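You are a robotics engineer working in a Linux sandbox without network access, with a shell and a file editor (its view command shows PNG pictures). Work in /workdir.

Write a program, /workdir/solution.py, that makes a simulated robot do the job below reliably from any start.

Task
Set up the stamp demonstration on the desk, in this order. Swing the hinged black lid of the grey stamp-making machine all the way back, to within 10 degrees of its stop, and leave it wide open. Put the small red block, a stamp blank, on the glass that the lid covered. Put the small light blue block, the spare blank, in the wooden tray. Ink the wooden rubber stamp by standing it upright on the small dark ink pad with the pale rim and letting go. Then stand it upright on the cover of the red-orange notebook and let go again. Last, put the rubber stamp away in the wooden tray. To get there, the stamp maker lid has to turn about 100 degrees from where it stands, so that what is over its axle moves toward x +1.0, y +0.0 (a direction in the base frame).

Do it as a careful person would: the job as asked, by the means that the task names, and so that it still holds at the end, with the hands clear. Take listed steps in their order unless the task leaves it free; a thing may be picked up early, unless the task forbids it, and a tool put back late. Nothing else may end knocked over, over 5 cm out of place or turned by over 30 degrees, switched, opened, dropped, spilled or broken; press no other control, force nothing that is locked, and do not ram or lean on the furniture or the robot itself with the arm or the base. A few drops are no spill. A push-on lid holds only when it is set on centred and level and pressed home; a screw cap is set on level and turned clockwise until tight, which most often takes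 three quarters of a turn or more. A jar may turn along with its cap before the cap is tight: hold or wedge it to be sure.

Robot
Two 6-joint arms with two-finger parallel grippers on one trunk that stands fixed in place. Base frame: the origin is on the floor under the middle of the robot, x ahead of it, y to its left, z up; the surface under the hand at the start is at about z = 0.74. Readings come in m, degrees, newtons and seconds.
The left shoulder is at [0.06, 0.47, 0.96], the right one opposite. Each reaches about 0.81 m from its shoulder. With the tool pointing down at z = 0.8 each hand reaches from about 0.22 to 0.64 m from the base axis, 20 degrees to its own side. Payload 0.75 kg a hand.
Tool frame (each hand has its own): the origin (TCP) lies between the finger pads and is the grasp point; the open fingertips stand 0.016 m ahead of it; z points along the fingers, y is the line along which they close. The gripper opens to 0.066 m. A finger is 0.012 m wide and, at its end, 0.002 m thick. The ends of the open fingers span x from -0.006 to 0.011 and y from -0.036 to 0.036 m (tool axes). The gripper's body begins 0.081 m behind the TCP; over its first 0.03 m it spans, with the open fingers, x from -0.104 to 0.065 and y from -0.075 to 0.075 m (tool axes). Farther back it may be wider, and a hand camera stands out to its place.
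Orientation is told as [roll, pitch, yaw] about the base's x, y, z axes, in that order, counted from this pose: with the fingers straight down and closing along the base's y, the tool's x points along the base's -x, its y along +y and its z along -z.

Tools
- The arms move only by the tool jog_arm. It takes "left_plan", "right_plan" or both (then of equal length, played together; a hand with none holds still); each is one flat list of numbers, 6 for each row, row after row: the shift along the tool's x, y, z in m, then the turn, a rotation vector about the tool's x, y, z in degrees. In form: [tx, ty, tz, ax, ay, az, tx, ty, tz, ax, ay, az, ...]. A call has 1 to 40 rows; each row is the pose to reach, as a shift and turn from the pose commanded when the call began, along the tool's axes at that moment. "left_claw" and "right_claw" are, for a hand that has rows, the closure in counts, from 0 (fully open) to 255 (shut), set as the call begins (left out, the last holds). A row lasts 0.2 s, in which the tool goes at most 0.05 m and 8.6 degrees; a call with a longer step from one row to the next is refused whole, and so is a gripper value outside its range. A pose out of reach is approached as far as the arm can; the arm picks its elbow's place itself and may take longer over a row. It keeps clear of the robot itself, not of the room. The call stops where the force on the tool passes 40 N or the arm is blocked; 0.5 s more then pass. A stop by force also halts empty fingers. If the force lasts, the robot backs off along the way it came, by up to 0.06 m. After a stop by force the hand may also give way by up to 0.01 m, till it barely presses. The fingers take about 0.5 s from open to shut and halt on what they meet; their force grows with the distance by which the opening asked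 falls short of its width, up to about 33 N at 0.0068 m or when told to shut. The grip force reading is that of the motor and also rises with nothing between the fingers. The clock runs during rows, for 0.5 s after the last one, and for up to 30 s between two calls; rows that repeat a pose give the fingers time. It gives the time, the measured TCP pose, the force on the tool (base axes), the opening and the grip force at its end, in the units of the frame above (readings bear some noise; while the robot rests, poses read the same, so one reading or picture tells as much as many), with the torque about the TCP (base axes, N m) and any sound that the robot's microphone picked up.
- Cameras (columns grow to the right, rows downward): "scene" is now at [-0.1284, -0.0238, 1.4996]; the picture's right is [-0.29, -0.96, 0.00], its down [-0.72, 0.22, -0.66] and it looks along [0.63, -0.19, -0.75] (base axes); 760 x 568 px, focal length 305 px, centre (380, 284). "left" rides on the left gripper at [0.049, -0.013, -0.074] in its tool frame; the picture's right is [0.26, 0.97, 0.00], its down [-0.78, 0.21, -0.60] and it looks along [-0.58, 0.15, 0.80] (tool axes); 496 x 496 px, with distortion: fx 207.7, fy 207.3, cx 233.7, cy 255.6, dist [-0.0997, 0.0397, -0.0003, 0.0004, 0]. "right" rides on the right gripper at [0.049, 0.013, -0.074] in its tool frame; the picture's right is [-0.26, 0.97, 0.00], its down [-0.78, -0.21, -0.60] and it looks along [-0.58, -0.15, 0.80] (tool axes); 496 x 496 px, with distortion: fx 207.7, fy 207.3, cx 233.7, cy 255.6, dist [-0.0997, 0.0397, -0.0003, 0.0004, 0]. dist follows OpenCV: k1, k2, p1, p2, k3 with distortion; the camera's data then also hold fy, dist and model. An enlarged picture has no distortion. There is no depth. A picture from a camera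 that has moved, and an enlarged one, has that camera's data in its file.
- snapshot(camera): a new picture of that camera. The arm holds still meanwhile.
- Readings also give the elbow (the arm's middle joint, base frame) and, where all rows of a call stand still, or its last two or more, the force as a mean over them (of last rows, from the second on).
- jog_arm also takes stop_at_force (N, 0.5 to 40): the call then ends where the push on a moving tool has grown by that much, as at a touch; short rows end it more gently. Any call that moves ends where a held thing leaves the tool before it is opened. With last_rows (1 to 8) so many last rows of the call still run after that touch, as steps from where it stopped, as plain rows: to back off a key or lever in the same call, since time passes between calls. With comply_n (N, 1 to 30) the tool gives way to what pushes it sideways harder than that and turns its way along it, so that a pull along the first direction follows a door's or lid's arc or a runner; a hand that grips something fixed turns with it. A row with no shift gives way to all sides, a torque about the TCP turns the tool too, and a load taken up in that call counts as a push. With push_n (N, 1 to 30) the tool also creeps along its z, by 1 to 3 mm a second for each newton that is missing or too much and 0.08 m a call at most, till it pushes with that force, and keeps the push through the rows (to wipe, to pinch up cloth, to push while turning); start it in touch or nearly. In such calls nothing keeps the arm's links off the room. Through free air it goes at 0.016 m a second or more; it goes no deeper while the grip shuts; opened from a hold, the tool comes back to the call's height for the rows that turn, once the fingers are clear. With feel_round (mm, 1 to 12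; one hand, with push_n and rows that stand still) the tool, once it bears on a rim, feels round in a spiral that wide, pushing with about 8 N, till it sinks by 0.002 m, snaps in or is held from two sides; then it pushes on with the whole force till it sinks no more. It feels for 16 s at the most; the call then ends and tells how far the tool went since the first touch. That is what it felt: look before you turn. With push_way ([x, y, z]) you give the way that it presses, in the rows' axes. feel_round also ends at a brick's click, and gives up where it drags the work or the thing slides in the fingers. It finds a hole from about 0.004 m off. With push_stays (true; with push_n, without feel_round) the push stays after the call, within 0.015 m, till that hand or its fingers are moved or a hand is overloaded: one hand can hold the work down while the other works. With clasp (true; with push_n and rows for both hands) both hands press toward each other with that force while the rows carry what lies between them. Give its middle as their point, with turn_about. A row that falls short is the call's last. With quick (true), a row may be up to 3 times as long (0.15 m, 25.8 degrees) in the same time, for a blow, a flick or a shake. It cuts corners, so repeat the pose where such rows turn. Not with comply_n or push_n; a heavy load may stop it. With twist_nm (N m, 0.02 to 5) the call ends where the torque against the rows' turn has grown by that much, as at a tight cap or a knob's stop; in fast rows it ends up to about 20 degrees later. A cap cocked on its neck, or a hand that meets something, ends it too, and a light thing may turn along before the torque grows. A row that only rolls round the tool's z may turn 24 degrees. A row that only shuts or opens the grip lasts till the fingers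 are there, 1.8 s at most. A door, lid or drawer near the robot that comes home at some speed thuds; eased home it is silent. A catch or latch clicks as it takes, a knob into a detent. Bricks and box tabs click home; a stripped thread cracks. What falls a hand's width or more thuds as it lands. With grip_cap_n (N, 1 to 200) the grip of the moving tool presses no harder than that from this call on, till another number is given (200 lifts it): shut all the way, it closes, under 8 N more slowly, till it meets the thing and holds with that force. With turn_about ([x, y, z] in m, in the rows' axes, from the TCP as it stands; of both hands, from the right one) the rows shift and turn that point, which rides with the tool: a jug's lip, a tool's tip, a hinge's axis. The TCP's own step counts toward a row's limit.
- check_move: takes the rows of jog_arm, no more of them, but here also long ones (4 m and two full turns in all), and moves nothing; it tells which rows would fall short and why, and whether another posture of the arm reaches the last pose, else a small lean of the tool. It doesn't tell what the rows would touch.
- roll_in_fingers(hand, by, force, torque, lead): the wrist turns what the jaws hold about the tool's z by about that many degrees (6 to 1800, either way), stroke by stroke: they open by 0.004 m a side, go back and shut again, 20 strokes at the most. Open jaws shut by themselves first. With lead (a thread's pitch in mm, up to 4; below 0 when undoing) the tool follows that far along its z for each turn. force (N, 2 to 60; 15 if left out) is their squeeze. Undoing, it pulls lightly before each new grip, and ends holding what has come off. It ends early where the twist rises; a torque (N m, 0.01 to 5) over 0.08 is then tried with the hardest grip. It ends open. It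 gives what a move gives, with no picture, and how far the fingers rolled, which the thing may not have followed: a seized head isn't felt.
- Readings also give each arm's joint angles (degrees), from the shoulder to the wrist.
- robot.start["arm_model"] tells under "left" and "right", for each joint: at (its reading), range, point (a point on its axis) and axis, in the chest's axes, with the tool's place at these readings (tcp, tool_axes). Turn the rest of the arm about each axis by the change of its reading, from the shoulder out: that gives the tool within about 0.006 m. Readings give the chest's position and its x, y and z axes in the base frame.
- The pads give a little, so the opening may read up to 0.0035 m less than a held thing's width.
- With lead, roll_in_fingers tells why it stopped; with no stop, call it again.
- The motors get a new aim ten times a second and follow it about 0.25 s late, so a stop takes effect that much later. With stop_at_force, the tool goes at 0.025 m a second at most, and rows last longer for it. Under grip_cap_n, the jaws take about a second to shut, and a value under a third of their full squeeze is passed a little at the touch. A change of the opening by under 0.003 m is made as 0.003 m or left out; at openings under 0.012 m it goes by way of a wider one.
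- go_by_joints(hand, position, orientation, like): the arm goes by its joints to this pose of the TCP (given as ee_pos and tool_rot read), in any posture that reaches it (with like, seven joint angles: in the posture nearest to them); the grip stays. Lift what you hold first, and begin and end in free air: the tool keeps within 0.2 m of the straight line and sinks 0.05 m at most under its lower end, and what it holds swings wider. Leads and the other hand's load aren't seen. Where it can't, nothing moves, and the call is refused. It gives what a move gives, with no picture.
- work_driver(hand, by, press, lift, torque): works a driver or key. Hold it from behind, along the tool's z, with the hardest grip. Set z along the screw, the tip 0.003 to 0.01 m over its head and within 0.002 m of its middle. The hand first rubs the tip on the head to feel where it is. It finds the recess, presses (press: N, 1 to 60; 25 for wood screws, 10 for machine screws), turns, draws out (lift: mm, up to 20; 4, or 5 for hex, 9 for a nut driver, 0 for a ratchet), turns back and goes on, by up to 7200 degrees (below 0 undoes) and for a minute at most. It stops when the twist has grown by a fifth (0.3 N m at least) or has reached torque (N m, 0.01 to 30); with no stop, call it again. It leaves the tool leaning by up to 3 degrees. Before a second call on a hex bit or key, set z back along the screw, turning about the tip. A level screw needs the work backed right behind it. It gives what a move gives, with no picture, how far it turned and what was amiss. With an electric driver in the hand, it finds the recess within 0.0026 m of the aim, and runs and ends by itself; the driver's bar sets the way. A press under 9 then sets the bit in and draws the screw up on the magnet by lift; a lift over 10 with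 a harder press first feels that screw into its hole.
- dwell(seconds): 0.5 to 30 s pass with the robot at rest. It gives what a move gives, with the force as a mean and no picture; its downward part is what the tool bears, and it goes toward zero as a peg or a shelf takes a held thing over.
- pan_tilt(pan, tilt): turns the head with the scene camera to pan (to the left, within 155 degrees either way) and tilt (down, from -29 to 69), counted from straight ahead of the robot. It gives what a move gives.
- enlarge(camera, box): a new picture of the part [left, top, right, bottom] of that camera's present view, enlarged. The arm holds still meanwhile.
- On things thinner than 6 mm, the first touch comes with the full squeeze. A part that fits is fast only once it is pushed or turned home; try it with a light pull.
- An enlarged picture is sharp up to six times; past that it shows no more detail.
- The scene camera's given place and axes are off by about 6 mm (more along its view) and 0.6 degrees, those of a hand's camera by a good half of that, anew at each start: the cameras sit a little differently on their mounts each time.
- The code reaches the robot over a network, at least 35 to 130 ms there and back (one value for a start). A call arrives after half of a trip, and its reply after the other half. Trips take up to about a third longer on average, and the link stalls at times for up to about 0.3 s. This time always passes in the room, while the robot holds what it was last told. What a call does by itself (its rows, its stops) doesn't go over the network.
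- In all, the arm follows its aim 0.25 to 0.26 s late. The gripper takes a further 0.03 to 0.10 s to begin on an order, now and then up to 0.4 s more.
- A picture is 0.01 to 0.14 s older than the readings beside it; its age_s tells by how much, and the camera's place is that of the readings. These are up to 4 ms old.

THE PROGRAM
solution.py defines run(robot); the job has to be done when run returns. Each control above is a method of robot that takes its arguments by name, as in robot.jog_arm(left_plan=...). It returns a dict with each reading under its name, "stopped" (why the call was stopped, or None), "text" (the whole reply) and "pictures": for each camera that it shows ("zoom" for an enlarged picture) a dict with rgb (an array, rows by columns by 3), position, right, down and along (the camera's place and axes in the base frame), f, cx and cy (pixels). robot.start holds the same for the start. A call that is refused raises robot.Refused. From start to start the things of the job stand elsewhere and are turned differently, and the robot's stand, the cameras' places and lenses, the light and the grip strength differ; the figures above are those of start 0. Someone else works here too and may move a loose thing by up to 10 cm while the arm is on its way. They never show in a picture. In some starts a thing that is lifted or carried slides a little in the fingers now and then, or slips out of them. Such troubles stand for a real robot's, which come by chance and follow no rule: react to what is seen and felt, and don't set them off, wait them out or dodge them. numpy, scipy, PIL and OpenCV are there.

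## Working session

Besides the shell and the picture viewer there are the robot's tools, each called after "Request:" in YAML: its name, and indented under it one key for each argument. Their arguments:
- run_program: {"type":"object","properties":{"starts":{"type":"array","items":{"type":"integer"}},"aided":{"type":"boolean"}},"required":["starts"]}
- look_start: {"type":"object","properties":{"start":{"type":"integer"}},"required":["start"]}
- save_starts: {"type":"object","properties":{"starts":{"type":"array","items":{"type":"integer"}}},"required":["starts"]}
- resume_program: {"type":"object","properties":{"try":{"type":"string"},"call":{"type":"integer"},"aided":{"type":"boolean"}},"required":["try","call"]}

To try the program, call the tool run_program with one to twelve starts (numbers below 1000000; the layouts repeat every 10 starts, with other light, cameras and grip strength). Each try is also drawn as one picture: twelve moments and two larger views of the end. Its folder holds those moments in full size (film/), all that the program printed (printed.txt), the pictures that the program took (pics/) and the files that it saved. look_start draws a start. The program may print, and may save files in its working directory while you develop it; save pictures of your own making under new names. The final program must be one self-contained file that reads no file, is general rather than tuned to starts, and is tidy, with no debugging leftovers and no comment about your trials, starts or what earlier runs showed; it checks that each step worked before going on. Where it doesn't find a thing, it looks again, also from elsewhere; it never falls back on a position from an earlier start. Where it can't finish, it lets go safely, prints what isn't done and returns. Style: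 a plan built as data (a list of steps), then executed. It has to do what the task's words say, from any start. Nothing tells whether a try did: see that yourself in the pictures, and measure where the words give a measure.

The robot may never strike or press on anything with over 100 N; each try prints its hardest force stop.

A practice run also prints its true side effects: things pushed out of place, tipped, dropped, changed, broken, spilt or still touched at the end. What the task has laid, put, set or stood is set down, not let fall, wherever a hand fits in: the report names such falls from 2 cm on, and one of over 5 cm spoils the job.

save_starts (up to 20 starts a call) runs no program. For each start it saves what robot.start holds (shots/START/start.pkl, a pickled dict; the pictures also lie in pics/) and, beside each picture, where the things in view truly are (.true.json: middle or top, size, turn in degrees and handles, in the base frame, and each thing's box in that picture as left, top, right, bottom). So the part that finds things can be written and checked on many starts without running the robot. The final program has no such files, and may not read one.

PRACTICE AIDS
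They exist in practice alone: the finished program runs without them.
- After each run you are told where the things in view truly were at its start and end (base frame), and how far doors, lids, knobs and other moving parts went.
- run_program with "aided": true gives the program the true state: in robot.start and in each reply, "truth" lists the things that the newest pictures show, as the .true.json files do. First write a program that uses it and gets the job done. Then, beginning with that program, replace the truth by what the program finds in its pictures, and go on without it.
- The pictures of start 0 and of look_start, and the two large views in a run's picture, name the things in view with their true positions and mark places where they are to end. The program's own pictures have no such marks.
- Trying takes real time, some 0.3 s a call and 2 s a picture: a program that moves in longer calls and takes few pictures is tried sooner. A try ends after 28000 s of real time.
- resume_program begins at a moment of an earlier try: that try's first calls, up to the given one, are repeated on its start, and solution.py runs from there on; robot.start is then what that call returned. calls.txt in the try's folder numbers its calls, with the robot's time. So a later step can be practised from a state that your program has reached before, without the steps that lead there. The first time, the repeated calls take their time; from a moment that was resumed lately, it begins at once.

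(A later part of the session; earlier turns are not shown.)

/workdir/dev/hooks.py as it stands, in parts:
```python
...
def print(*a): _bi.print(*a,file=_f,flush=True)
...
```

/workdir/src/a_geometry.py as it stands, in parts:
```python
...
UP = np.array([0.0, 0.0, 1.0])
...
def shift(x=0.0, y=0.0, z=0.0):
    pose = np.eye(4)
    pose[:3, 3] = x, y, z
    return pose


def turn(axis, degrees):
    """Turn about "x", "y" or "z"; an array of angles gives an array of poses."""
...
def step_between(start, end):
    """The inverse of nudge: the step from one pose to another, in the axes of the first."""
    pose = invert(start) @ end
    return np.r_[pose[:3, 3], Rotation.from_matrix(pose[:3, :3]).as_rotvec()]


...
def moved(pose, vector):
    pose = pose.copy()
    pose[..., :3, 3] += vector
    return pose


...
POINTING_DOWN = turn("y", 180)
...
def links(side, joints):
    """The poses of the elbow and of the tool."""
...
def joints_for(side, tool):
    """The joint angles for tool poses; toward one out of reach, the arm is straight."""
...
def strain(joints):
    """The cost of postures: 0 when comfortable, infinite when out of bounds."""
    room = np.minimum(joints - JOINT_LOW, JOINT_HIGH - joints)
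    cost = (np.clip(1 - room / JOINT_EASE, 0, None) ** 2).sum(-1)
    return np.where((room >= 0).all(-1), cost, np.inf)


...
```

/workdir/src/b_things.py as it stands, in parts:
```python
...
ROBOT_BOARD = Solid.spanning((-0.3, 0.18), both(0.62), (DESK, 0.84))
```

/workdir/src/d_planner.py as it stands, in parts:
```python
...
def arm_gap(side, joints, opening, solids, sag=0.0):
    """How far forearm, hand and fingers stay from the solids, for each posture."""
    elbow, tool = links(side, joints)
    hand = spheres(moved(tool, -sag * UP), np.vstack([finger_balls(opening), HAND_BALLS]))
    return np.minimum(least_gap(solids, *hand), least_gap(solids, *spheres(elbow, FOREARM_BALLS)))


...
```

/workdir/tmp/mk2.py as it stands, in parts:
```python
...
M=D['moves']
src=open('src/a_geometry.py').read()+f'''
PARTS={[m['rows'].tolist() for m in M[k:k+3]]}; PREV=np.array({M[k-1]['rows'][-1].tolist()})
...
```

```bash
cd /workdir; cat src/f_steps.py
```

```text
# ----------------------------------------------------------------------------- working

DESK_PARTS = [(0.5, -0.27, 0.76), (0.48, 0.06, 0.76), (0.33, -0.18, 0.76), (0.33, 0.1, 0.76)]
DESK_CORNERS = [(x, y, 0.76) for x in (0.33, 0.63) for y in (-0.36, -0.05, 0.26)]
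# (hand, x, y, z, pitch, spin) from which a hand's camera overlooks a part of the desk
LOOKOUTS = [("left", 0.36, 0.1, 0.96, 0, 0), ("right", 0.33, -0.1, 0.96, 0, -30),
            ("right", 0.44, -0.33, 0.97, 0, 0), ("right", 0.27, -0.27, 0.95, 0, -25),
            ("right", 0.62, -0.38, 0.95, 25, 0), ("left", 0.52, 0.2, 0.96, 20, 0),
            ("left", 0.25, 0.2, 0.95, 0, 35), ("left", 0.25, 0.06, 0.95, 0, 45),
            ("right", 0.25, -0.08, 0.95, 0, -45)]


def lookout_pose(side, x, y, z, pitch, spin):
    heading = np.degrees(np.arctan2(y - SHOULDERS[side][1, 3], x - SHOULDERS[side][0, 3]))
    return shift(x, y, z) @ turn("z", heading + spin) @ turn("y", -pitch) @ POINTING_DOWN


class Worker:
    """The robot's skills: finding, picking up and setting down things, and opening the lid."""

    def __init__(self, robot):
        self.world, self.refused = World(robot), robot.Refused
        self.arms = {side: Arm(robot, self.world, side) for side in SHOULDERS}

    def use(self, side):
        self.arms[OTHER[side]].park()
        return self.arms[side]

    def park(self):
        for arm in self.arms.values():
            arm.park()

    def back_off(self):
        """After trouble, take the hands up from whatever they are near."""
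        for arm in self.arms.values():
            solids = [DESK_SOLID] + self.world.solids(self.world.held_by(arm.side))
            if arm_gap(arm.side, joints_for(arm.side, arm.tool), arm.gap, solids) < 0.025:
                arm.slide(way_out(arm.tool) * HOVER)

    # finding

    def look_from(self, lookout, *wanted):
        arm = self.use(lookout[0])
        arm.travel(lookout_pose(*lookout))
        return self.world.look(arm.side, *wanted)

    def lookouts_for(self, place):
        """The lookouts, those first from which the place shows near and just above the fingers."""
        def remoteness(lookout):
            seen = carry(invert(lookout_pose(*lookout) @ self.world.mounts[lookout[0]]), place[None])[0]
            return np.linalg.norm(seen) + 0.2 * np.linalg.norm(seen[:2] / max(seen[2], 0.01) - (0, -0.55))

        return sorted(LOOKOUTS, key=remoteness)

    def survey(self):
        """Find the things, and look at them with each hand, which calibrates its arm."""
        self.park()
        for part in DESK_PARTS:
            self.world.glance(part)
        self.find("stamp maker")
        for lookout in LOOKOUTS[:3]:
            self.look_from(lookout)
        for name in THINGS:
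            if name not in self.world.poses:
                self.find(name)

    def searches(self, name):
        """Look for a thing from one place after the other; yields what each look found."""
        world = self.world
        place = world.pose(name)[:3, 3] if name in world.poses else world.lost.get(name)
        if place is not None:
            yield world.glance(place, name)
            self.park()
            yield world.glance(place, name)
            for lookout in self.lookouts_for(place)[:2]:
                yield self.look_from(lookout, name)
            if name in world.poses and name != "stamp maker":
                world.lose(name)
        self.park()
        for corner in DESK_CORNERS:
            yield world.glance(corner, name)
        for lookout in LOOKOUTS:
            yield self.look_from(lookout, name)

    def find(self, name):
        if not any(found.get(name) for found in self.searches(name)):
            raise Trouble(f"the {name} is not to be seen")
        if self.world.may_have_fallen(name):
            self.look_from(self.lookouts_for(self.world.pose(name)[:3, 3])[0], name)

    def sees(self, arm, *names):
        """For each thing, whether the hand's camera or else the head's shows it; None if neither can tell."""
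        world = self.world
        by_hand, by_head = world.look(arm.side, *names), {}
        if not all(by_hand[name] for name in names):
            by_head = world.glance(world.pose(names[0])[:3, 3], *names)
        return [max(by_hand[name], by_head.get(name), key=[None, False, True].index) for name in names]

    # the lid

    def approach_lid(self, stroke):
        """Bring a hand to the start of the stroke; gives its arm and the poses of the stroke."""
        side, lean = stroke.plan(self.world)
        print("   stroke", side, lean)  # DEV
        arm = self.use(side)
        arm.open_to(stroke.opening)
        arm.travel(stroke.path(self.world, side, lean)[0] @ shift(z=-stroke.hover))
        for back in (0.025, 0):
            self.world.look(side)
            path = stroke.path(self.world, side, lean)
            if not arm.reach(path[0] @ shift(z=-back)):
                arm.slide(-stroke.hover * arm.tool[:3, 2])
                raise Trouble("the hand met something on its way to the lid")
        return arm, path

    def lift_lid(self):
        arm, path = self.approach_lid(LIFT_BY_BAR)
        arm.open_to(0, grip_cap_n=15)
        if 0.004 < arm.gap < 0.016 and arm.follow(path):
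            self.world.lid = LIFT_BY_BAR.until
        arm.open_to(0.022, grip_cap_n=200)
        arm.slide(-0.08 * arm.tool[:3, 2])
        arm.park()

    def push_lid(self):
        arm, path = self.approach_lid(PUSH_HOME)
        arm.follow(path, pace=0.005)
        self.world.lid = LID_STOP
        arm.slide(-0.12 * arm.tool[:3, 2])
        arm.park()

    # carrying

    def pick(self, name, grip):
        world, arm, layout = self.world, self.use(grip.side), self.world.layout()
        world.failures.append(world.pose(name) @ grip.grasp)
        arm.open_to(grip.opening)
        arm.travel(backed(world.pose(name) @ grip.grasp, HOVER))
        for height in (0.045, 0.022, 0, 0):
            if not self.sees(arm, name)[0]:
                raise Trouble(f"the {name} is no longer where it was")
            world.confirm(layout)
            if not arm.reach(backed(world.pose(name) @ grip.grasp, height), tries=0):
                raise Trouble(f"the hand met something on its way to the {name}")
        arm.open_to(0)
        if abs(arm.gap - THINGS[name].width) > 0.007:
            arm.open_to(grip.opening)
            raise Trouble(f"the fingers did not get a good hold of the {name}")
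        world.failures.pop()
        world.take_hold(name, arm.side)
        world.look(arm.side, name)  # DEV
        arm.slide(way_out(arm.tool) * 0.04)
        self.sees(arm, name)

    def hold(self, name):
        """The grip in which the thing is held now."""
        side = self.world.holder[name]
        return Grip(side, invert(self.world.poses[name]), 0, 0, joints_for(side, self.world.tool(side)))

    def place(self, name, spot, *support):
        """Stand the held thing on a spot, which lies on the support or else on the desk."""
        world, arm, layout = self.world, self.arms[self.world.holder[name]], self.world.layout()

        def base():
            return world.pose(*support) if support else np.eye(4)

        def goal():
            return base() @ on_base @ invert(world.poses[name])

        on_base = invert(base()) @ spot
        planned = goal()
        world.failures.append(planned)
        arm.travel(backed(planned, 0.05), 0.025)
        for height in (0.032, 0.016, 0.004):
            if False in self.sees(arm, name, *support)[1:]:
                raise Trouble(f"the {support[0]} is no longer where it was")
            world.confirm(layout)
            if has_moved(planned, goal()):
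                raise Trouble(f"the {name} has slid in the fingers")
            arm.reach(moved(goal(), height * UP), tries=0)
        arm.touch_down(goal()[2, 3])
        self.sees(arm, name)
        if has_moved(goal(), arm.tool) or arm.tool[2, 3] - goal()[2, 3] > 0.012:
            raise Trouble(f"the {name} has not come down on its place")
        world.failures.pop()
        self.release(name)
        if not self.sees(arm, name)[0]:
            self.find(name)

    def release(self, name):
        arm = self.arms[self.world.holder[name]]
        self.world.let_go(name)
        arm.open_to(THINGS[name].release, rows=4)
        arm.slide(way_out(arm.tool) * (HOVER + 0.01))

    def unload(self, name):
        """Get a thing out of the hand safely: on a free spot, or else on whatever lies under it."""
        world, arm = self.world, self.arms[self.world.holder[name]]
        spots = desk_spots(world, name, arm.side, THINGS[name].rest_near(world.pose(name)))
        _, _, spot = best_landing(world, name, [self.hold(name)], spots)
        if spot is not None:
            with contextlib.suppress(Trouble):
                self.place(name, spot)
        if name in world.holder:
            pose = world.pose(name)
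            height = THINGS[name].corners(pose)[:, 2].min() - world.level_under(name, pose[:3, 3])
            level = arm.tool[2, 3] - height
            arm.slide(-max(height - 0.01, 0) * UP)
            arm.touch_down(level)
            self.release(name)


# ----------------------------------------------------------------------------- the steps

class Survey:
    title = "find the things"
    lasting = False

    def advance(self, worker):
        worker.survey()

    def is_done(self, worker):
        return len(worker.world.poses) == len(THINGS)


class OpenLid:
    title = "swing the stamp maker's lid all the way back"
    lasting = True

    def advance(self, worker):
        if worker.world.lid < 65:
            worker.lift_lid()
        else:
            worker.push_lid()

    def is_done(self, worker):
        return worker.world.measure_lid() >= LID_STOP - 6


@dataclass
class Put:
    """Stand a thing on a site.  Where no one arm reaches both, it changes hands by way of the desk."""
    name: str
    site: Site
    lasting: bool = True
    next_site: Site = None
    bearable: float = 3.5

    @property
    def title(self):
        return f"put the {self.name} {self.site.label}"

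    def spots(self, world):
        spots = self.site.spots(world, self.name)
        if spots and self.next_site and self.next_site.support in world.poses:
            side = nearer_hand(self.next_site.frame(world))
            costs = np.array([stretch(side, pose) for pose, _ in spots])
            spots = [(pose, cost + extra) for (pose, cost), extra in zip(spots, costs - costs.min())]
        return spots

    def way(self, world, grips):
        """The next move's grip and spot, and the support unless it is the desk; takes each hand's grips."""
        name, spots = self.name, self.spots(world)
        cost, grip, spot = cheapest(world, name, grips, spots)
        print("   way", name, "direct", cost, grip and grip.side, [own[0].cost if own else None for own in grips])  # DEV
        if cost <= self.bearable:
            return grip, spot, self.site.support
        onward, taker, _ = cheapest(world, name, [free_grips(world, name, side) for side in SHOULDERS], spots)
        if taker is None:
            raise Trouble(f"no arm reaches the {self.site.support}")
        ways = [(cost - onward - self.bearable, grip, spot, self.site.support),
                cheapest(world, name, grips, desk_spots(world, name, taker.side, world.stance(name)))]
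        lying = THINGS[name].rest_near(world.pose(name))
        if not np.allclose(lying, world.stance(name)) and min(way[0] for way in ways) > 9:
            # There is no room here to take it so that it can be stood up: it is moved into the open first.
            ways = [cheapest(world, name, grips, desk_spots(world, name, nearer_hand(world.pose(name)), lying, 0.1))]
        print("   ways", onward, taker.side, [way[0] for way in ways])  # DEV
        cost, *way = min(ways, key=lambda way: way[0])
        if np.isinf(cost):
            raise Trouble(f"no arm can take the {name} there")
        return way

    def advance(self, worker):
        world = worker.world
        worker.find(self.site.support)
        if self.name not in world.holder:
            worker.find(self.name)
            grips = [grips_for(world, self.name, side, world.pose(self.name)) for side in SHOULDERS]
            worker.pick(self.name, self.way(world, grips)[0])
        worker.place(self.name, *self.way(world, [[worker.hold(self.name)]])[1:])

    def is_done(self, worker):
        world, names = worker.world, {self.name, self.site.support}
        if names <= set(world.layout()):
            world.glance(world.pose(self.name)[:3, 3], *names)
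            return self.site.bears(world, self.name)
        return False


class ClearHands:
    title = "empty the hands and take them away"
    lasting = False

    def advance(self, worker):
        for name in list(worker.world.holder):
            worker.unload(name)
        worker.park()

    def is_done(self, worker):
        return not worker.world.holder


ON_GLASS = Site("on the glass", "stamp maker", GLASS, GLASS_HALF, [(0, 0)], 0.018)
ON_PAD = Site("on the ink pad", "ink pad", shift(z=PAD_TOP), PAD, [(0, 0)], 0.0105)
ON_COVER = Site("on the notebook", "notebook", shift(z=COVER_TOP), COVER,
                list(itertools.product((-0.012, 0, 0.012), (-0.036, -0.018, 0, 0.018, 0.036))), 0.014)
IN_TRAY = Site("in the tray", "tray", shift(z=TRAY_FLOOR), TRAY_INSIDE,
               [(x, 0) for x in np.arange(-0.05, 0.051, 0.01)], 0.018)
IN_TRAY_END = Site("in the tray", "tray", shift(z=TRAY_FLOOR), TRAY_INSIDE,
                   [(x, 0) for x in (-0.05, -0.04, 0.04, 0.05)], 0.018)

PLAN = [
    Survey(),
    OpenLid(),
    Put("red blank", ON_GLASS),
    Put("blue blank", IN_TRAY_END),
    Put("rubber stamp", ON_PAD, lasting=False),
    Put("rubber stamp", ON_COVER, lasting=False, next_site=IN_TRAY, bearable=8),
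    Put("rubber stamp", IN_TRAY, bearable=8),
]
TRIES = 10


def carry_out(step, worker, check_first=False):
    """Work on a step until it is seen to be done; False if that does not come about."""
    troubled = False
    for attempt in range(TRIES):
        try:
            if troubled:
                troubled = False
                worker.back_off()
            if attempt or not check_first:
                step.advance(worker)
            if step.is_done(worker):
                print("done:", step.title)  # DEV
                return True
        except (Trouble, ValueError, worker.refused) as trouble:
            print(f"{step.title}: {trouble}")
            troubled = True
    return False


def run(robot):
    worker = Worker(robot)
    undone = list(itertools.dropwhile(lambda step: carry_out(step, worker), PLAN))
    if not undone:
        carry_out(ClearHands(), worker)
        undone = [step for step in PLAN if step.lasting and not carry_out(step, worker, check_first=True)]
    if not carry_out(ClearHands(), worker):
        undone.append(ClearHands())
    for step in undone:
        print("not done:", step.title)
```

Request:
resume_program:
  try: "018_start433"
  call: 233
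  aided: true

```text
start 433: the program ran to its end; ended at 454 s after 6 calls; force stops 0; side effects: stamp is still touched; picture: runs/019_start433/film.png
truly, at the start (base frame, m): stamp maker lid middle [0.521, -0.08, 0.872], turned to -0.0 degrees (shut 0.0, open 100.0); self-inking stamp blank middle [0.46, -0.319, 0.759], turned 108.0 degrees; self-inking stamp blank middle [0.617, -0.315, 0.759], turned 7.0 degrees; finished work tray middle [0.56, 0.21, 0.752], turned 93.0 degrees; rubber stamp middle [0.387, -0.354, 0.777], turned -127.0 degrees; ink pad middle [0.219, 0.068, 0.747], turned 103.0 degrees; pocket notebook middle [0.227, -0.146, 0.744], turned -19.0 degrees; flash key of the stamp maker middle [0.43, -0.168, 0.835], slid to -0.0 (shut 0.0, open 0.004); order clipboard middle [0.34, 0.44, 0.744], turned -90.0 degrees
truly, at the end (base frame, m): stamp maker lid middle [0.609, -0.08, 0.983], turned to 98.5 degrees (shut 0.0, open 100.0); self-inking stamp blank middle [0.532, -0.079, 0.851], turned 180.0 degrees; stamp maker glass top [0.53, -0.08, 0.832], turned -90.0 degrees; self-inking stamp blank middle [0.56, 0.248, 0.764], turned -177.0 degrees; finished work tray middle [0.561, 0.21, 0.752], turned 93.0 degrees; rubber stamp middle [0.241, -0.104, 0.819], turned 160.0 degrees; ink pad middle [0.219, 0.067, 0.747], turned 103.0 degrees; pocket notebook middle [0.227, -0.146, 0.744], turned -19.0 degrees; flash key of the stamp maker middle [0.43, -0.168, 0.835], slid to -0.0 (shut 0.0, open 0.004); stamp maker middle [0.52, -0.08, 0.815], turned -90.0 degrees; stamp maker power switch middle [0.54, 0.012, 0.85], turned to -25.0 degrees (shut -25.0, open 25.0)
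truly, parts that move: stamp maker lid turns from 0 (shut) to 100 (open) degrees: -0 at the start, -0 to 98.5 on the way, 98.5 at the end; flash key of the stamp maker slides from 0 (shut) to 4 (open) mm: -0 at the start, -0 to -0 on the way, -0 at the end; stamp maker power switch turns from -25 (shut) to 25 (open) degrees: -25 at the start, -25 to -25 on the way, -25 at the end
CHECK ['stopped', 'text', 'left hand would fall short', 'truth', 'pictures'] left hand would fall short: row 2, 3 (row 2: the arm would meet the robot's body; short by 0.008 m and 1.0 degrees; no clear posture reaches the last pose from here; it does with the tool turned by [2.0, 4.0, -14.0] degrees about the base axes)
['stopped', 'text', 'time', 'left hand out of reach, approached as far as the arm can', "left joints allow a turn about the tool's z of", 'truth', 'pictures'] None [-8.0, 14.8, 7.1] 
CHECK ['stopped', 'text', 'left hand would fall short', 'truth', 'pictures'] left hand would fall short: row 1, 2, 3 (row 1: the arm would meet the robot's body; short by 0.011 m and 1.0 degrees; no clear posture reaches the last pose from here; it does with the tool turned by [2.0, 3.0, -14.0] degrees about the base axes)
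['stopped', 'text', 'time', 'left hand out of reach, approached as far as the arm can', "left joints allow a turn about the tool's z of", 'truth', 'pictures'] None [-7.7, 13.7, 6.6] 
CHECK ['stopped', 'text', 'left hand would fall short', 'truth', 'pictures'] left hand would fall short: row 1, 2, 3, 4 (row 1: the arm would meet the robot's body; short by 0.011 m and 0.0 degrees; no clear posture reaches the last pose from here; it does with the tool turned by [2.0, 3.0, -14.0] degrees about the base axes)
['stopped', 'text', 'time', 'left hand out of reach, approached as far as the arm can', "left joints allow a turn about the tool's z of", 'truth', 'pictures'] None [-6.4, 14.4, 6.5]
```

```bash
cd /workdir; ls runs/019_start433; cat runs/019_start433/calls.txt | tail -8; cat src/d_planner.py
```

```text
calls.txt
film
film.png
pics
printed.txt
solution.py
232 450.8 s snapshot
233 451.0 s enlarge
234 451.0 s check_move
235 452.0 s jog_arm
236 452.1 s check_move
237 452.8 s jog_arm
238 452.9 s check_move
239 453.6 s jog_arm


# ----------------------------------------------------------------------------- planning

HOVER = 0.07
GRIP_OPENINGS = (0.066, 0.054)


def spheres(pose, balls):
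    centres = carry(pose, balls[:, :3])
    return centres, np.broadcast_to(balls[:, 3], centres.shape[:-1])


def least_gap(solids, centres, radii):
    return np.min([(solid.gap_to(centres) - radii).min(-1) for solid in solids], axis=0)


def arm_gap(side, joints, opening, solids, sag=0.0):
    """How far forearm, hand and fingers stay from the solids, for each posture."""
    elbow, tool = links(side, joints)
    hand = spheres(moved(tool, -sag * UP), np.vstack([finger_balls(opening), HAND_BALLS]))
    return np.minimum(least_gap(solids, *hand), least_gap(solids, *spheres(elbow, FOREARM_BALLS)))


def tightness(gap, least, ample):
    """The cost of a gap: 0 from ample on, steep below least, and soon infinite."""
    cost = 3 * np.clip((ample - gap) / (ample - least), 0, None) ** 2 + 3000 * np.clip(least - gap, 0, None)
    return np.where(gap < least - 0.006, np.inf, cost)


def way_out(tool):
    """The direction in which the hand comes to a thing on the desk and leaves it."""
    return unit(UP - 0.5 * tool[..., :3, 2])


def backed(tool, length):
    return moved(tool, way_out(tool) * length)


def visit_cost(side, tools, opening, solids, floors):
    """The cost of coming down to each tool pose: strain on the arm and nearness to things."""
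    stages = np.stack([backed(tools, back) for back in (0, HOVER / 3, HOVER)])
    joints = joints_for(side, stages)
    cost = strain(joints).max(0)
    free = np.isfinite(cost)
    if free.any():
        around = arm_gap(side, joints[:, free], opening, solids).min(0)
        below = arm_gap(side, joints[0, free], opening, floors)
        cost[free] += tightness(around, 0.003, 0.022) + tightness(below, 0.002, 0.008)
    return cost


@dataclass
class Grip:
    """A way to take a thing: the hand, its pose in the thing's frame, and its opening."""
    side: str
    grasp: np.ndarray
    opening: float
    cost: float
    joints: np.ndarray


def detour(start, end):
    """A small cost for turning the joints far."""
    return np.abs(end - start).max(-1) / 500


def failed_before(world, tools):
    """A cost for tool poses much like those at which something has gone wrong."""
    cost = np.zeros(tools.shape[:-2])
    for tool in world.failures:
        apart = np.linalg.norm(tools[..., :3, 3] - tool[:3, 3], axis=-1) / 0.03
        turned = np.linalg.norm(tools[..., :3, :3] - tool[:3, :3], axis=(-1, -2)) / 0.4
        cost += np.exp(-apart**2 - turned**2)
    return cost


def grips_for(world, name, side, pose):
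    """The ways in which a hand can take the thing at that pose, the best first."""
    grasps, costs = map(np.array, zip(*THINGS[name].grasps(pose)))
    solids, floors = world.obstacles(name, pose)
    tools = pose @ grasps
    joints = joints_for(side, tools)
    costs += detour(joints_for(side, world.tool(side)), joints) + failed_before(world, tools)
    options = np.array([costs + visit_cost(side, tools, opening, solids, floors) + 0.8 * rank
                        for rank, opening in enumerate(GRIP_OPENINGS)])
    best, opening = options.min(0), options.argmin(0)
    return [Grip(side, grasps[i], GRIP_OPENINGS[opening[i]], best[i], joints[i])
            for i in np.argsort(best) if np.isfinite(best[i])]


def best_landing(world, name, grips, spots):
    """(cost, grip, spot) of the cheapest way to set the thing on one of the (pose, cost) spots."""
    best = (np.inf, None, None)
    if not grips or not spots:
        return best
    side = grips[0].side
    poses, spot_costs = map(np.array, zip(*spots))
    tools = poses[None] @ np.array([grip.grasp for grip in grips])[:, None]
    joints = joints_for(side, tools)
    base = np.array([grip.cost + detour(grip.joints, own) for grip, own in zip(grips, joints)])
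    base += spot_costs + failed_before(world, tools)
    bound = (base + strain(joints)).ravel()
    solids, floors = world.obstacles(name, poses[0])
    for batch in np.array_split(np.argsort(bound), len(bound) // 400 + 1):
        if bound[batch[0]] >= best[0]:
            break
        g, s = np.unravel_index(batch, base.shape)
        cost = base[g, s] + visit_cost(side, tools[g, s], THINGS[name].release, solids, floors)
        i = cost.argmin()
        if cost[i] < best[0]:
            best = (cost[i], grips[g[i]], poses[s[i]])
    return best


def cheapest(world, name, grips, spots):
    """The best landing of all, given a list of grips for each hand."""
    return min((best_landing(world, name, own[:150], spots) for own in grips), key=lambda way: way[0])


def vias(side, joints):
    """Postures with the hand higher up, or drawn in toward the shoulder as well."""
    tool = links(side, joints)[1]
    inward = unit((SHOULDERS[side] - tool)[:3, 3] * (1, 1, 0))
    tools = [moved(tool, lift * UP + draw * inward)
             for lift in (0, 0.03, 0.06, 0.1, 0.15, 0.22, 0.32) for draw in (0, 0.08, 0.16, 0.24)]
    postures = np.tile(joints, (len(tools), 1))
    postures[:, 1:3] = joints_for(side, np.array(tools))[:, 1:3]
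    # A nearly straight arm sways: the shoulder lifts the hand instead.
    postures[:, 1:3] += np.clip(min(joints[2], 45) - postures[:, 2:3], 0, None) * (-0.5, 1)
    postures[:, 4] -= (postures - joints)[:, 1:3].sum(1) * np.cos(np.radians(joints[3]))
    return np.clip(postures, np.minimum(JOINT_LOW + 3, joints), np.maximum(JOINT_HIGH - 3, joints))


def route(side, start, goal, opening, solids, load=None):
    """Postures from start to goal that keep clear of the solids; a load is carried low."""
    def gaps(joints):
        gap = arm_gap(side, joints, opening, solids, sag=0.012)
        if load is not None:
            tool = moved(links(side, joints)[1], -0.012 * UP)
            gap = np.minimum(gap, least_gap(solids, *spheres(tool, load)))
        return gap

    ways = np.array([[start, *middle, goal] for middle in itertools.product(vias(side, start), vias(side, goal))])
    efforts = np.linalg.norm(np.diff(ways, axis=1)[..., :3], axis=-1).sum(1) / 60
    if load is not None:
        efforts += 10 * links(side, ways)[1][..., 2, 3].max(1)
    ends = links(side, np.array([start, goal]))[1][:, None, :3, 3]
    end_gaps = gaps(np.array([start, goal]))[:, None] - 0.003
    best_cost, best = np.inf, None
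    for effort, knots in zip(np.sort(efforts), ways[np.argsort(efforts)]):
        if effort >= best_cost:
            break
        path = np.vstack([np.linspace(a, b, int(np.abs(b - a).max() / 2.5) + 2)[1:]
                          for a, b in zip(knots, knots[1:])])
        from_ends = np.linalg.norm(links(side, path)[1][:, :3, 3] - ends, axis=-1)
        tight = tightness(gaps(path), np.minimum(0.008, (end_gaps + 0.3 * from_ends).min(0)), 0.03)
        cost = effort + 4 * tight.mean() + tight.max()
        if cost < best_cost:
            best_cost, best = cost, path
    if best is None:
        raise Trouble(f"no clear way for the {side} arm")
    return best


@dataclass
class Site:
    """A level rectangle on a support, with the offsets from its middle at which a thing may go."""
    label: str
    support: str
    top: np.ndarray
    half: np.ndarray
    offsets: list
    ample: float

    def frame(self, world):
        return world.pose(self.support) @ self.top

    def margin(self, name, pose):
        """How far a thing stays inside the rectangle; its pose is in the rectangle's frame."""
        return (self.half - np.abs(THINGS[name].corners(pose)[:, :2])).min()

    def spots(self, world, name):
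        """(pose, cost) for standing the thing here; the middle is liked best."""
        spots, stance = [], world.stance(name)
        for (x, y), angle in itertools.product(self.offsets, range(0, 360, 10)):
            pose = shift(x, y) @ turn("z", angle) @ stance
            cost = tightness(self.margin(name, pose), 0.005, self.ample) + np.hypot(x, y) / 0.1
            if np.isfinite(cost):
                spots.append((self.frame(world) @ pose, float(cost)))
        return spaced(world, name, spots, 0.005, 0.03, beside=self.support)

    def bears(self, world, name):
        """Whether the thing stands here as it should."""
        pose = invert(self.frame(world)) @ world.pose(name)
        foot = pose @ invert(world.stance(name))
        return self.margin(name, pose) > -0.003 and abs(foot[2, 3]) < 0.005 and foot[2, 2] > 0.98


def spaced(world, name, spots, least, ample, beside=None):
    """The spots, priced by their nearness to other things."""
    solids = [ROBOT_BOARD] + world.solids(name, beside)
    gaps = least_gap(solids, *spheres(np.array([pose for pose, _ in spots]), THINGS[name].balls))
    return [(pose, cost + extra) for (pose, cost), extra in zip(spots, tightness(gaps, least, ample))
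            if np.isfinite(extra)]


def stretch(side, pose):
    """A rough cost for how far an arm has to reach for a thing at that pose."""
    far = np.linalg.norm(SHOULDERS[side][:2, 3] - pose[:2, 3])
    return (max(far - 0.52, 0) / 0.07) ** 2


def nearer_hand(pose):
    return "left" if pose[1, 3] > 0 else "right"


def desk_spots(world, name, side, stance, room=0.05):
    """Free spots on the desk from which the given hand can take the thing again."""
    places = [shift(x, y, DESK) for x in np.arange(0.26, 0.43, 0.025) for y in np.arange(-0.4, 0.301, 0.025)]
    spots = [(place @ turn("z", angle) @ stance, stretch(side, place) + (max(0.29 - place[0, 3], 0) / 0.04) ** 2)
             for place in places if stretch(side, place) < 6 for angle in range(0, 360, 30)]
    return spaced(world, name, spots, 0.3 * room, room)


def free_grips(world, name, side):
    """The ways in which a hand could hold the thing, if it had the choice."""
    grasps = sorted(THINGS[name].grasps(world.stance(name)), key=lambda grasp: grasp[1])
    return [Grip(side, grasp, 0, cost, joints_for(side, world.tool(side))) for grasp, cost in grasps]


@dataclass
class Stroke:
    """A way to swing the lid: the tool follows a point of it, from that far behind, up to an angle."""
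    point: np.ndarray
    behind: float
    until: float
    opening: float
    hover: float

    def tools(self, world, side, angles, pitch, swing):
        """Tool poses on the point; the fingers are one above the other."""
        roll = -90 if side == "right" else 90
        tools = world.pose("stamp maker") @ turn("y", 90 + pitch) @ turn("z", roll) @ turn("y", -swing)
        tools[:, :3, 3] = (world.lid_pose(angles) @ self.point)[:, :3, 3]
        return tools @ shift(z=-self.behind)

    def plan(self, world):
        """The hand that does it best, and its lean: pitch and swing at the start and at the end."""
        angles = np.linspace(world.lid, self.until, 9)
        solids = [DESK_SOLID, ROBOT_BOARD] + world.solids("lid")
        walls = [[wall.at(world.lid_pose(angle)) for wall in LID_SOLIDS[1:]] for angle in angles[[0, -1]]]
        best = (np.inf, None, None)
        for side, *lean in itertools.product(SHOULDERS, *[range(-16, 33, 8), (0, 10, 20)] * 2):
            tools = self.tools(world, side, angles, *np.linspace(lean[:2], lean[2:], len(angles)).T)
            joints = joints_for(side, np.vstack([tools[:1] @ shift(z=-self.hover), tools]))
            cost = strain(joints).max() + np.sum((np.subtract(lean, (20, 5, 20, 10)) / 35) ** 2)
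            if cost < best[0]:
                cost += tightness(arm_gap(side, joints, self.opening, solids).min(), 0.003, 0.022)
                for wall, posture in zip(walls, (joints[:2], joints[-1:])):
                    cost += tightness(arm_gap(side, posture, 0.6 * self.opening, wall).min(), -0.004, 0.012)
                best = min(best, (cost, side, lean), key=lambda option: option[0])
        if best[1] is None:
            raise Trouble("no arm reaches the lid")
        return best[1:]

    def path(self, world, side, lean):
        angles = np.linspace(world.lid, self.until, 30)
        return list(self.tools(world, side, angles, *np.linspace(lean[:2], lean[2:], len(angles)).T))


LIFT_BY_BAR = Stroke(LID_BAR, behind=0.003, until=86, opening=0.034, hover=0.05)
PUSH_HOME = Stroke(LID_INSIDE, behind=0.016, until=LID_STOP, opening=0.0, hover=0.1)
```

```bash
cd /workdir; cat src/b_things.py; cat dev/hooks.py; cat dev/drops.py
```

```text
# ----------------------------------------------------------------------------- the things

@dataclass
class Solid:
    """A box that the arms keep clear of; one that is not opaque is just a margin."""
    pose: np.ndarray
    half: np.ndarray
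    opaque: bool = True

    @classmethod
    def spanning(cls, xs, ys, zs, opaque=True):
        low, high = np.transpose([xs, ys, zs])
        return cls(shift(*(low + high) / 2), (high - low) / 2, opaque)

    def at(self, pose):
        return Solid(pose @ self.pose, self.half, self.opaque)

    def gap_to(self, points):
        out = np.abs((points - self.pose[:3, 3]) @ self.pose[:3, :3]) - self.half
        return np.linalg.norm(np.maximum(out, 0), axis=-1) + np.minimum(out.max(-1), 0)

    def corners(self):
        return carry(self.pose, box_points(*np.c_[-self.half, self.half]))


def box_points(xs, ys, zs, rounding=0.0):
    """Points whose hull is a box, with rounded edges if asked."""
    low, high = np.transpose([xs, ys, zs])
    signs = np.array(list(itertools.product((-1, 1), repeat=3)))
    bulges = unit(np.array(list(itertools.product((0.0, 1.0), repeat=3))[1:]))
    reach = (high - low) / 2 - rounding + rounding * bulges
    return np.unique(((low + high) / 2 + signs[:, None] * reach).reshape(-1, 3), axis=0)


def lathe_points(*profile):
    """Points whose hull is the solid turned from (radius, height) pairs."""
    angles = np.radians(np.arange(0, 360, 22.5))
    return np.array([(r * np.cos(a), r * np.sin(a), z) for r, z in profile for a in angles])


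def both(half):
    return -half, half


@dataclass
class Patch:
    """A piece of a thing that shows in one colour: a union of convex hulls.

    A flat one shows only to the side that it faces.  A sole is a hull of another colour under it.
    """
    colour: str
    hulls: list
    facing: tuple = None
    sole: np.ndarray = None


@dataclass
class Thing:
    """A thing's build, in a frame whose origin is the middle of its foot."""
    patches: list
    solids: list
    symmetry: int = 180
    least_slant: float = 0.25
    coloured: bool = True

    def rests(self):
        """The poses in which it can lie on a level top, the upright one first."""
        return [np.eye(4)]

    def rest_near(self, pose):
        return max(self.rests(), key=lambda rest: rest[2, :3] @ pose[2, :3])

    def corners(self, pose):
        return carry(pose, np.vstack([solid.corners() for solid in self.solids]))


class Portable(Thing):
    """A thing that is carried, and may therefore fall."""
    tumbles = ()

    def rests(self):
        rests = [np.eye(4)]
        for tumble in self.tumbles:
            corners = self.corners(tumble)
            middle = (corners.min(0) + corners.max(0)) / 2
            rests.append(moved(tumble, -np.r_[middle[:2], corners[:, 2].min()]))
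        return rests


class Blank(Portable):
    tumbles = turn("x", 90), turn("x", 180), turn("y", 90)
    width, release = 0.034, 0.052
    balls = np.array([(x, y, z, 0.008) for x in (-0.024, -0.008, 0.008, 0.024)
                      for y in both(0.01) for z in (0.008, 0.03)])

    def __init__(self, colour):
        super().__init__([Patch(colour, [box_points(both(0.031), both(0.017), (0.008, 0.038), 0.005)],
                                sole=box_points(both(0.0295), both(0.0155), (0, 0.008)))],
                         [Solid.spanning(both(0.031), both(0.017), (0, 0.038))])

    def grasps(self, pose):
        """(tool pose in the blank's frame, cost): across its narrow sides, leaning if need be."""
        rest = self.rest_near(pose)
        height = self.corners(rest)[:, 2].max() - 0.013
        return [(invert(rest) @ shift(z=height + abs(lean) * 1.5e-4) @ turn("z", flip + skew) @ turn("x", lean)
                 @ turn("y", pitch) @ POINTING_DOWN,
                 (pitch / 60) ** 2 + (lean / 15) ** 2 + (skew / 14) ** 2)
                for flip in (0, 180) for pitch in range(-50, 51, 10)
                for lean in (0, -8, 8, -16, 16, -24, 24) for skew in (0, -10, 10)]

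    def stance(self, pose):
        """The rest in which it is set down: a block may stay on the face on which it lay."""
        return self.rest_near(pose)


class Stamp(Portable):
    tumbles = turn("x", 93), turn("y", 90), turn("y", 112)
    width, release = 0.026, FULL_GAP
    balls = np.array([(x, y, 0.009, 0.009) for x in (-0.024, -0.008, 0.008, 0.024) for y in both(0.009)]
                     + [(0, 0, 0.06, 0.015)])

    def __init__(self):
        super().__init__(
            [Patch("brown", [box_points(both(0.032), both(0.017), (0.004, 0.022), 0.003),
                             lathe_points((0.007, 0.022), (0.008, 0.045)),
                             lathe_points((0.008, 0.045), (0.015, 0.06), (0.011, 0.074))],
                   sole=box_points(both(0.03), both(0.015), (0, 0.004)))],
            [Solid.spanning(both(0.032), both(0.017), (0, 0.022)),
             Solid.spanning(both(0.013), both(0.013), (0.022, 0.074))])

    def grasps(self, pose):
        """(tool pose in the stamp's frame, cost): on its knob, from any side; well above the desk."""
        knob = moved(shift(z=0.058), pose[2, :3] * (0.006 if pose[2, 2] < 0.5 else 0))
        return [(knob @ turn("z", around) @ turn("y", pitch) @ POINTING_DOWN, (pitch / 50) ** 2)
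                for around in range(0, 360, 15) for pitch in range(-110, 111, 10)]

    def stance(self, pose):
        return np.eye(4)


# The stamp maker's front faces its own -x.  The lid is given in the machine's frame when shut.
HINGE = shift(0.093, 0, 0.15)
LID_STOP = 100.0
LID_BAR = shift(-0.085, 0, 0.129)
LID_INSIDE = shift(0.0, 0, 0.143)
GLASS = shift(0.009, 0, 0.092)
LID_SOLIDS = [Solid.spanning((-0.057, 0.093), both(0.07), (0.143, 0.15)),
              Solid.spanning((-0.057, -0.052), both(0.07), (0.092, 0.15)),
              Solid.spanning((-0.057, 0.093), (-0.07, -0.065), (0.092, 0.15)),
              Solid.spanning((-0.057, 0.093), (0.065, 0.07), (0.092, 0.15))]
LID_HANDLE = Solid.spanning((-0.091, -0.057), both(0.042), (0.123, 0.135), opaque=False)
LID_PATCHES = [Patch("darker", [box_points((-0.057, 0.093), both(0.07), (0.092, 0.15))]),
               Patch("darker", [box_points((-0.057, 0.093), both(0.07), (0.092, 0.092))], (0, 0, -1))]
LID_FRONT = [Patch("darker", [box_points((-0.057, -0.057), both(0.07), (0.092, 0.15))], (-1, 0, 0))]
GLASS_HALF = np.array([0.049, 0.0545])
GLASS_PATCH = Patch("lighter", [carry(GLASS, box_points(*map(both, GLASS_HALF), (0, 0)))], (0, 0, 1))
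TRAY_INSIDE, TRAY_FLOOR = np.array([0.094, 0.0415]), 0.005
PAD, PAD_TOP = np.array([0.0425, 0.03]), 0.015
COVER, COVER_TOP = np.array([0.045, 0.07]), 0.008

THINGS = {
    "stamp maker": Thing(
        [Patch("yellow", [box_points((-0.098, -0.082), (-0.101, -0.075), (0.091, 0.098), 0.001)]),
         Patch("lighter", [box_points((0.004, 0.054), (0.076, 0.107), (0.0905, 0.0905))], (0, 0, 1)),
         Patch("lighter", [box_points((-0.12, -0.12), (-0.011, 0.099), (0.0195, 0.032))], (-1, 0, 0)),
         Patch("darker", [box_points((-0.12, -0.12), (-0.0935, -0.0277), (0.047, 0.072))], (-1, 0, 0))],
        [Solid.spanning(both(0.12), both(0.11), (0, 0.09)),
         Solid.spanning((0.093, 0.11), both(0.07), (0.09, 0.15)),
         Solid.spanning((-0.102, -0.078), (-0.105, -0.071), (0.09, 0.104), opaque=False),
         Solid.spanning((0.0, 0.05), (0.078, 0.106), (0.09, 0.13), opaque=False)],
        symmetry=360),
    "red blank": Blank("red"),
    "blue blank": Blank("blue"),
    "rubber stamp": Stamp(),
    "tray": Thing(
        [Patch("tan", [box_points(both(0.1), both(0.0475), (0, 0.025), 0.002)])],
        [Solid.spanning(both(0.1), ys, (0, 0.025)) for ys in ((-0.0475, -0.0415), (0.0415, 0.0475))]
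        + [Solid.spanning(xs, both(0.0475), (0, 0.025)) for xs in ((-0.1, -0.094), (0.094, 0.1))]),
    "ink pad": Thing(
        [Patch(colour, [box_points(both(0.0385), both(0.026), (PAD_TOP, PAD_TOP))], (0, 0, 1))
         for colour in ("darker", "rimmed")],
        [Solid.spanning(both(0.0425), both(0.03), (0, PAD_TOP))],
        least_slant=0.55, coloured=False),
    "notebook": Thing(
        [Patch("orange", [box_points(both(COVER[0]), both(COVER[1]), (0.007, COVER_TOP))])],
        [Solid.spanning(both(COVER[0]), both(COVER[1]), (0, COVER_TOP))]),
}
SURE_FIRST = ["notebook", "tray", "stamp maker", "red blank", "rubber stamp", "blue blank", "ink pad"]
TOPS = [("stamp maker", GLASS, GLASS_HALF),
        ("stamp maker", shift(z=0.09), np.array([0.12, 0.11])),
        ("ink pad", shift(z=PAD_TOP), PAD),
        ("notebook", shift(z=COVER_TOP), COVER),
        ("tray", shift(z=TRAY_FLOOR), TRAY_INSIDE)]
DESK_SOLID = Solid.spanning((0.0, 1.5), (-1.0, 1.5), (DESK - 0.1, DESK))
ROBOT_BOARD = Solid.spanning((-0.3, 0.18), both(0.62), (DESK, 0.84))

# ---- DEV hooks: logging only
import pickle as _pk, time as _time, builtins as _bi, os as _os, traceback as _tb, copy as _copy
_f=open('log.txt','w')
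def print(*a): _bi.print(*a,file=_f,flush=True)
np.set_printoptions(linewidth=220,suppress=True)
_N={'finished work tray':'tray','rubber stamp':'rubber stamp','ink pad':'ink pad','pocket notebook':'notebook'}
_D=dict(pic=None,truth=None,n=0,lid=None,moves=[],notes=[],log=[])
class _Spy:
    def __init__(s,r): s._r=r; s.start=r.start; s.Refused=r.Refused
    def __getattr__(s,k):
        f=getattr(s._r,k)
        def g(**kw):
            r=f(**kw)
            if r.get('pictures'): _D['pic']=list(r['pictures'].values())[0]; _D['truth']=r.get('truth')
            for t in r.get('truth') or []:
                if t['name']=='stamp maker lid': _D['lid']=t['now']
            for kk,v in r.items():
                if ('sound' in kk or 'hear' in kk) and v: print('      SOUND',kk,v)
            return r
        return g
def _note(self,camera,view,name,expected,fit): _D['notes'].append((name,expected,fit,self.screen(camera,view,name.split(' (')[0])))
World.note=_note
World.truth_lid=lambda s:_D['lid']
_obs=World.observe
def _observe(self,camera,view,wanted=()):
    _D['notes']=[]; t0=_time.time(); pic=_D['pic']; n=_D['n']; _D['n']+=1
    before={k:_copy.deepcopy(v) for k,v in self.__dict__.items() if k not in('robot','head','readings')}
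    before['readings']={k:v for k,v in self.readings.items() if k not in('pictures','text','truth')}
    found=_obs(self,camera,view,wanted)
    ok,jpg=cv2.imencode('.png',pic['rgb'])
    _D['log'].append(dict(cam=camera,wanted=wanted,pic={**pic,'rgb':jpg},before=before,truth=_D['truth']))
    print(f"  [{n}] {camera} {wanted} {_time.time()-t0:.1f}s",' '.join(f"{k[:4]}{'*' if '(s' in k else '~' if '(' in k else ''}:"+('-' if x is None else f'{x.support:.2f}/{x.share:.1f}/{x.surprise:.0f}'+(f'/c{x.clearness:.2f}' if 'ink' in k else '')) for k,e,x,_ in _D['notes']))
    out=[]
    for name in self.poses:
        if not (found.get(name) or name in wanted or name in self.holder): continue
        P=self.pose(name); h={'rubber stamp':0.037,'red blank':0.019,'blue blank':0.019}.get(name,0); c=(P@shift(z=h))[:3,3]
        ts=[t for t in _D['truth'] or [] if _N.get(t['name'])==name or ('blank' in name and 'blank' in t['name'])]
        if ts:
            t=min(ts,key=lambda t:np.linalg.norm(t['centre']-c)); e=(c-t['centre'])*1000
            if not h: e[2]=(P[2,3]-t['foot_top_z'][0])*1000
            y=(np.degrees(np.arctan2(P[1,0],P[0,0]))-t['yaw']+90)%180-90
            if name in wanted or name in self.holder or np.linalg.norm(e)>5: out.append(f"{name}: true {t['centre']} yaw {t['yaw']} tilt {t['tilt']} foot {t['foot_top_z'][0]} err {np.round(e,1)} {y:.0f} tilt~{np.degrees(np.arccos(np.clip(P[2,2],-1,1))):.0f}")
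    for o in out: print('        ',o)
    if 'dist' in pic:
        u=_copy.copy(view); u.centre=u.centre-25; u.valid=np.ones(pic['rgb'].shape[:2],'f4'); im=np.clip(u.straighten(pic['rgb'].astype('f4'),pic),0,255).astype('u1')
    else: im=pic['rgb'].copy()
    for name,exp,fit,screen in _D['notes']:
        if exp is None: continue
        st=fit.step if fit else np.zeros(6); o=Outline.of(view,exp,self.patches(name.split(' (')[0]),screen,st)
        col=(255,255,0) if not fit else (0,255,0) if fit.support>0.55 and fit.surprise<30 else (255,0,255)
        if len(o.points):
            for q in view.pixels(carry(exp@nudge(st),o.points)): cv2.circle(im,(int(q[0]+.5),int(q[1]+.5)),1,col,-1)
    cv2.putText(im,f"{n} {camera} {' '.join(wanted)}",(5,im.shape[0]-10),0,0.6,(255,255,0),2)
    _D['log'][-1]['overlay']=cv2.imencode('.jpg',im,[cv2.IMWRITE_JPEG_QUALITY,88])[1]
    return found
World.observe=_observe
_lg=World.let_go
def _let_go(self,name):
    P=self.pose(name); _lg(self,name); lv=self.level_under(name,P[:3,3])
    ts=[t for t in _D['truth'] or [] if _N.get(t['name'])==name or ('blank' in name and 'blank' in t['name'])]
    if ts:
        t=min(ts,key=lambda t:np.linalg.norm(t['centre']-P[:3,3]))
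        print(f"RELEASE {name[:6]} h{(t['foot_top_z'][0]-lv)*1000:.0f}/{(P[2,3]-lv)*1000:.0f} t{t['tilt']}")
World.let_go=_let_go
def _trace(self,reply,rows):
    rd=self.world.read_tool(self.side); miss=step_between(rows[-1],rd)
    _D['moves'].append(dict(side=self.side,rows=joints_for(self.side,np.array(rows)),q=joints_for(self.side,rd),stopped=reply['stopped'],held=self.world.held_by(self.side),t=reply['time']))
    print(f"      {self.side[0]} t={reply['time']} n={len(rows)} p={np.round(self.tool[:3,3],3)} lag={np.round(rows[-1][:3,:3]@miss[:3]*1000,1)} {np.degrees(np.linalg.norm(miss[3:])):.1f} gap={self.gap} q={np.round(joints_for(self.side,self.tool))}",reply['stopped'] or '')
Arm.trace=_trace
_run=run
def run(robot):
    t0=_time.time()
    try: _run(_Spy(robot))
    except Exception: print(_tb.format_exc()); _bi.print(_tb.format_exc()[-600:])
    finally:
        _pk.dump(dict(log=_D['log'],moves=_D['moves']),open('log.pkl','wb'))
        _f.close()
        _bi.print('looks',_D['n'],'real %.0fs'%(_time.time()-t0)); _bi.print(' '.join(l.strip()[8:] for l in open('log.txt') if l.startswith('RELEASE'))); _bi.print(''.join(l[:130] for l in open('log.txt') if l[0] not in ' lR' and not l.startswith('done'))[-1000:])

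# ---- DEV: provoked drops
_rng=np.random.default_rng(int(abs(_time.time()*1000))%2**31)
_DROP=dict(left=DROPS_MAX)
_follow=Arm.follow
def _dropping(self,tools,pace=0.012):
    held=self.world.held_by(self.side)
    if held and pace>0.02 and _DROP['left']>0 and _rng.random()<DROPS_P.get(held,0) and len(tools)>3:
        _DROP['left']-=1; k=int(_rng.integers(1,len(tools)))
        _follow(self,tools[:k],pace)
        if _rng.random()<0.7:
            try: _follow(self,line(self.tool,moved(self.tool,0.02*UP)@turn('y',_rng.uniform(-25,25))@turn('x',_rng.uniform(-15,15)),0.01))
            except Trouble: pass
        print('DROP',held,np.round(self.world.pose(held)[:3,3],2))
        r=self.robot.jog_arm(**{f'{self.side}_plan':[0]*18,f'{self.side}_claw':40})
        self.world.readings=r
        self.world.readings=self.robot.jog_arm(**{f'{self.side}_plan':[0]*18,f'{self.side}_claw':255})
        return self.play([self.commanded])
    return _follow(self,tools,pace)
Arm.follow=_dropping
```

```bash
cd /workdir; cat > tmp/mk3.py <<'EOF'
src=''.join(open('src/'+f).read() for f in ['a_geometry.py','b_things.py'])
pl=open('src/d_planner.py').read()
src+=pl[:pl.index('def tightness')]
src+='''
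import pickle
def run(robot):
    rng=np.random.default_rng(1); out=[]
    r=robot.start
    for side in ('left','right'):
        p=r[side+'_ee_pos']; e=r[side+'_tool_rot']
        cur=shift(*p)@turn('z',e[2])@turn('y',e[1])@turn('x',e[0])@POINTING_DOWN
        n=0
        while n<450:
            y=rng.uniform(-0.25,0.42)*(1 if side=='left' else -1)
            t=shift(rng.uniform(0.19,0.36),y,rng.uniform(0.765,0.9))@turn('z',rng.uniform(0,360))@turn('y',rng.uniform(0,80))@turn('z',rng.uniform(0,360))@POINTING_DOWN
            q=joints_for(side,t)
            if not np.isfinite(strain(q)): continue
            g=arm_gap(side,q,0.03,[ROBOT_BOARD])
            if not -0.01<g<0.09: continue
            hi=moved(t,0.12*UP)
            qh=joints_for(side,hi)
            if not np.isfinite(strain(qh)): continue
            q0=joints_for(side,cur)
            rows=list(links(side,np.linspace(q0,qh,7)[1:])[1])+[t]
            st=np.array([step_between(cur,p) for p in rows])
            try: c=robot.check_move(**{side+'_plan':np.c_[st[:,:3],np.degrees(st[:,3:])].ravel().tolist()})['text']
            except robot.Refused as ex: c='REFUSED '+str(ex)
            out.append((side,q,g,c)); n+=1
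    pickle.dump(out,open('checks.pkl','wb'))
    print(len(out),out[0][3][:300])
'''
open('solution.py','w').write(src)
EOF
python3 tmp/mk3.py; grep -n "def read_tool" -A8 src/c_world.py
```

```text
97:    def read_tool(self, side):
98-        pose = shift(*self.readings[f"{side}_ee_pos"])
99-        pose[:3, :3] = Rotation.from_euler("xyz", self.readings[f"{side}_tool_rot"], degrees=True).as_matrix()
100-        return pose @ POINTING_DOWN
101-
102-    def true_tool(self, side, reading, state):
103-        joints = joints_for(side, reading) + np.degrees(state[self.slot[f"{side} joints"]])
104-        return links(side, joints)[1] @ nudge(state[self.slot[f"{side} play"]])
105-
```

Request:
run_program:
  starts: [3]
  aided: true

```text
start 3: the program ran to its end; ended at 53 s after 900 calls; force stops 0; side effects: none; picture: runs/020_start3/film.png
truly, at the start (base frame, m): stamp maker lid middle [0.521, -0.08, 0.872], turned to -0.0 degrees (shut 0.0, open 100.0); self-inking stamp blank middle [0.46, -0.319, 0.759], turned 108.0 degrees; self-inking stamp blank middle [0.617, -0.315, 0.759], turned 8.0 degrees; finished work tray middle [0.56, 0.21, 0.752], turned 93.0 degrees; rubber stamp middle [0.387, -0.354, 0.777], turned -127.0 degrees; ink pad middle [0.219, 0.068, 0.747], turned 103.0 degrees; pocket notebook middle [0.227, -0.146, 0.744], turned -19.0 degrees; flash key of the stamp maker middle [0.43, -0.168, 0.835], slid to -0.0 (shut 0.0, open 0.004); order clipboard middle [0.34, 0.44, 0.744], turned -90.0 degrees
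truly, at the end (base frame, m): stamp maker lid middle [0.521, -0.08, 0.872], turned to -0.0 degrees (shut 0.0, open 100.0); self-inking stamp blank middle [0.46, -0.319, 0.759], turned 108.0 degrees; self-inking stamp blank middle [0.617, -0.315, 0.759], turned 8.0 degrees; finished work tray middle [0.56, 0.21, 0.752], turned 93.0 degrees; rubber stamp middle [0.387, -0.354, 0.777], turned -127.0 degrees; ink pad middle [0.219, 0.068, 0.747], turned 103.0 degrees; pocket notebook middle [0.227, -0.146, 0.744], turned -19.0 degrees; flash key of the stamp maker middle [0.43, -0.168, 0.835], slid to -0.0 (shut 0.0, open 0.004); order clipboard middle [0.34, 0.44, 0.744], turned -90.0 degrees
truly, parts that move: stamp maker lid turns from 0 (shut) to 100 (open) degrees: -0 at the start, -0 to -0 on the way, -0 at the end; flash key of the stamp maker slides from 0 (shut) to 4 (open) mm: -0 at the start, -0 to -0 on the way, -0 at the end
900 every row is in reach
```

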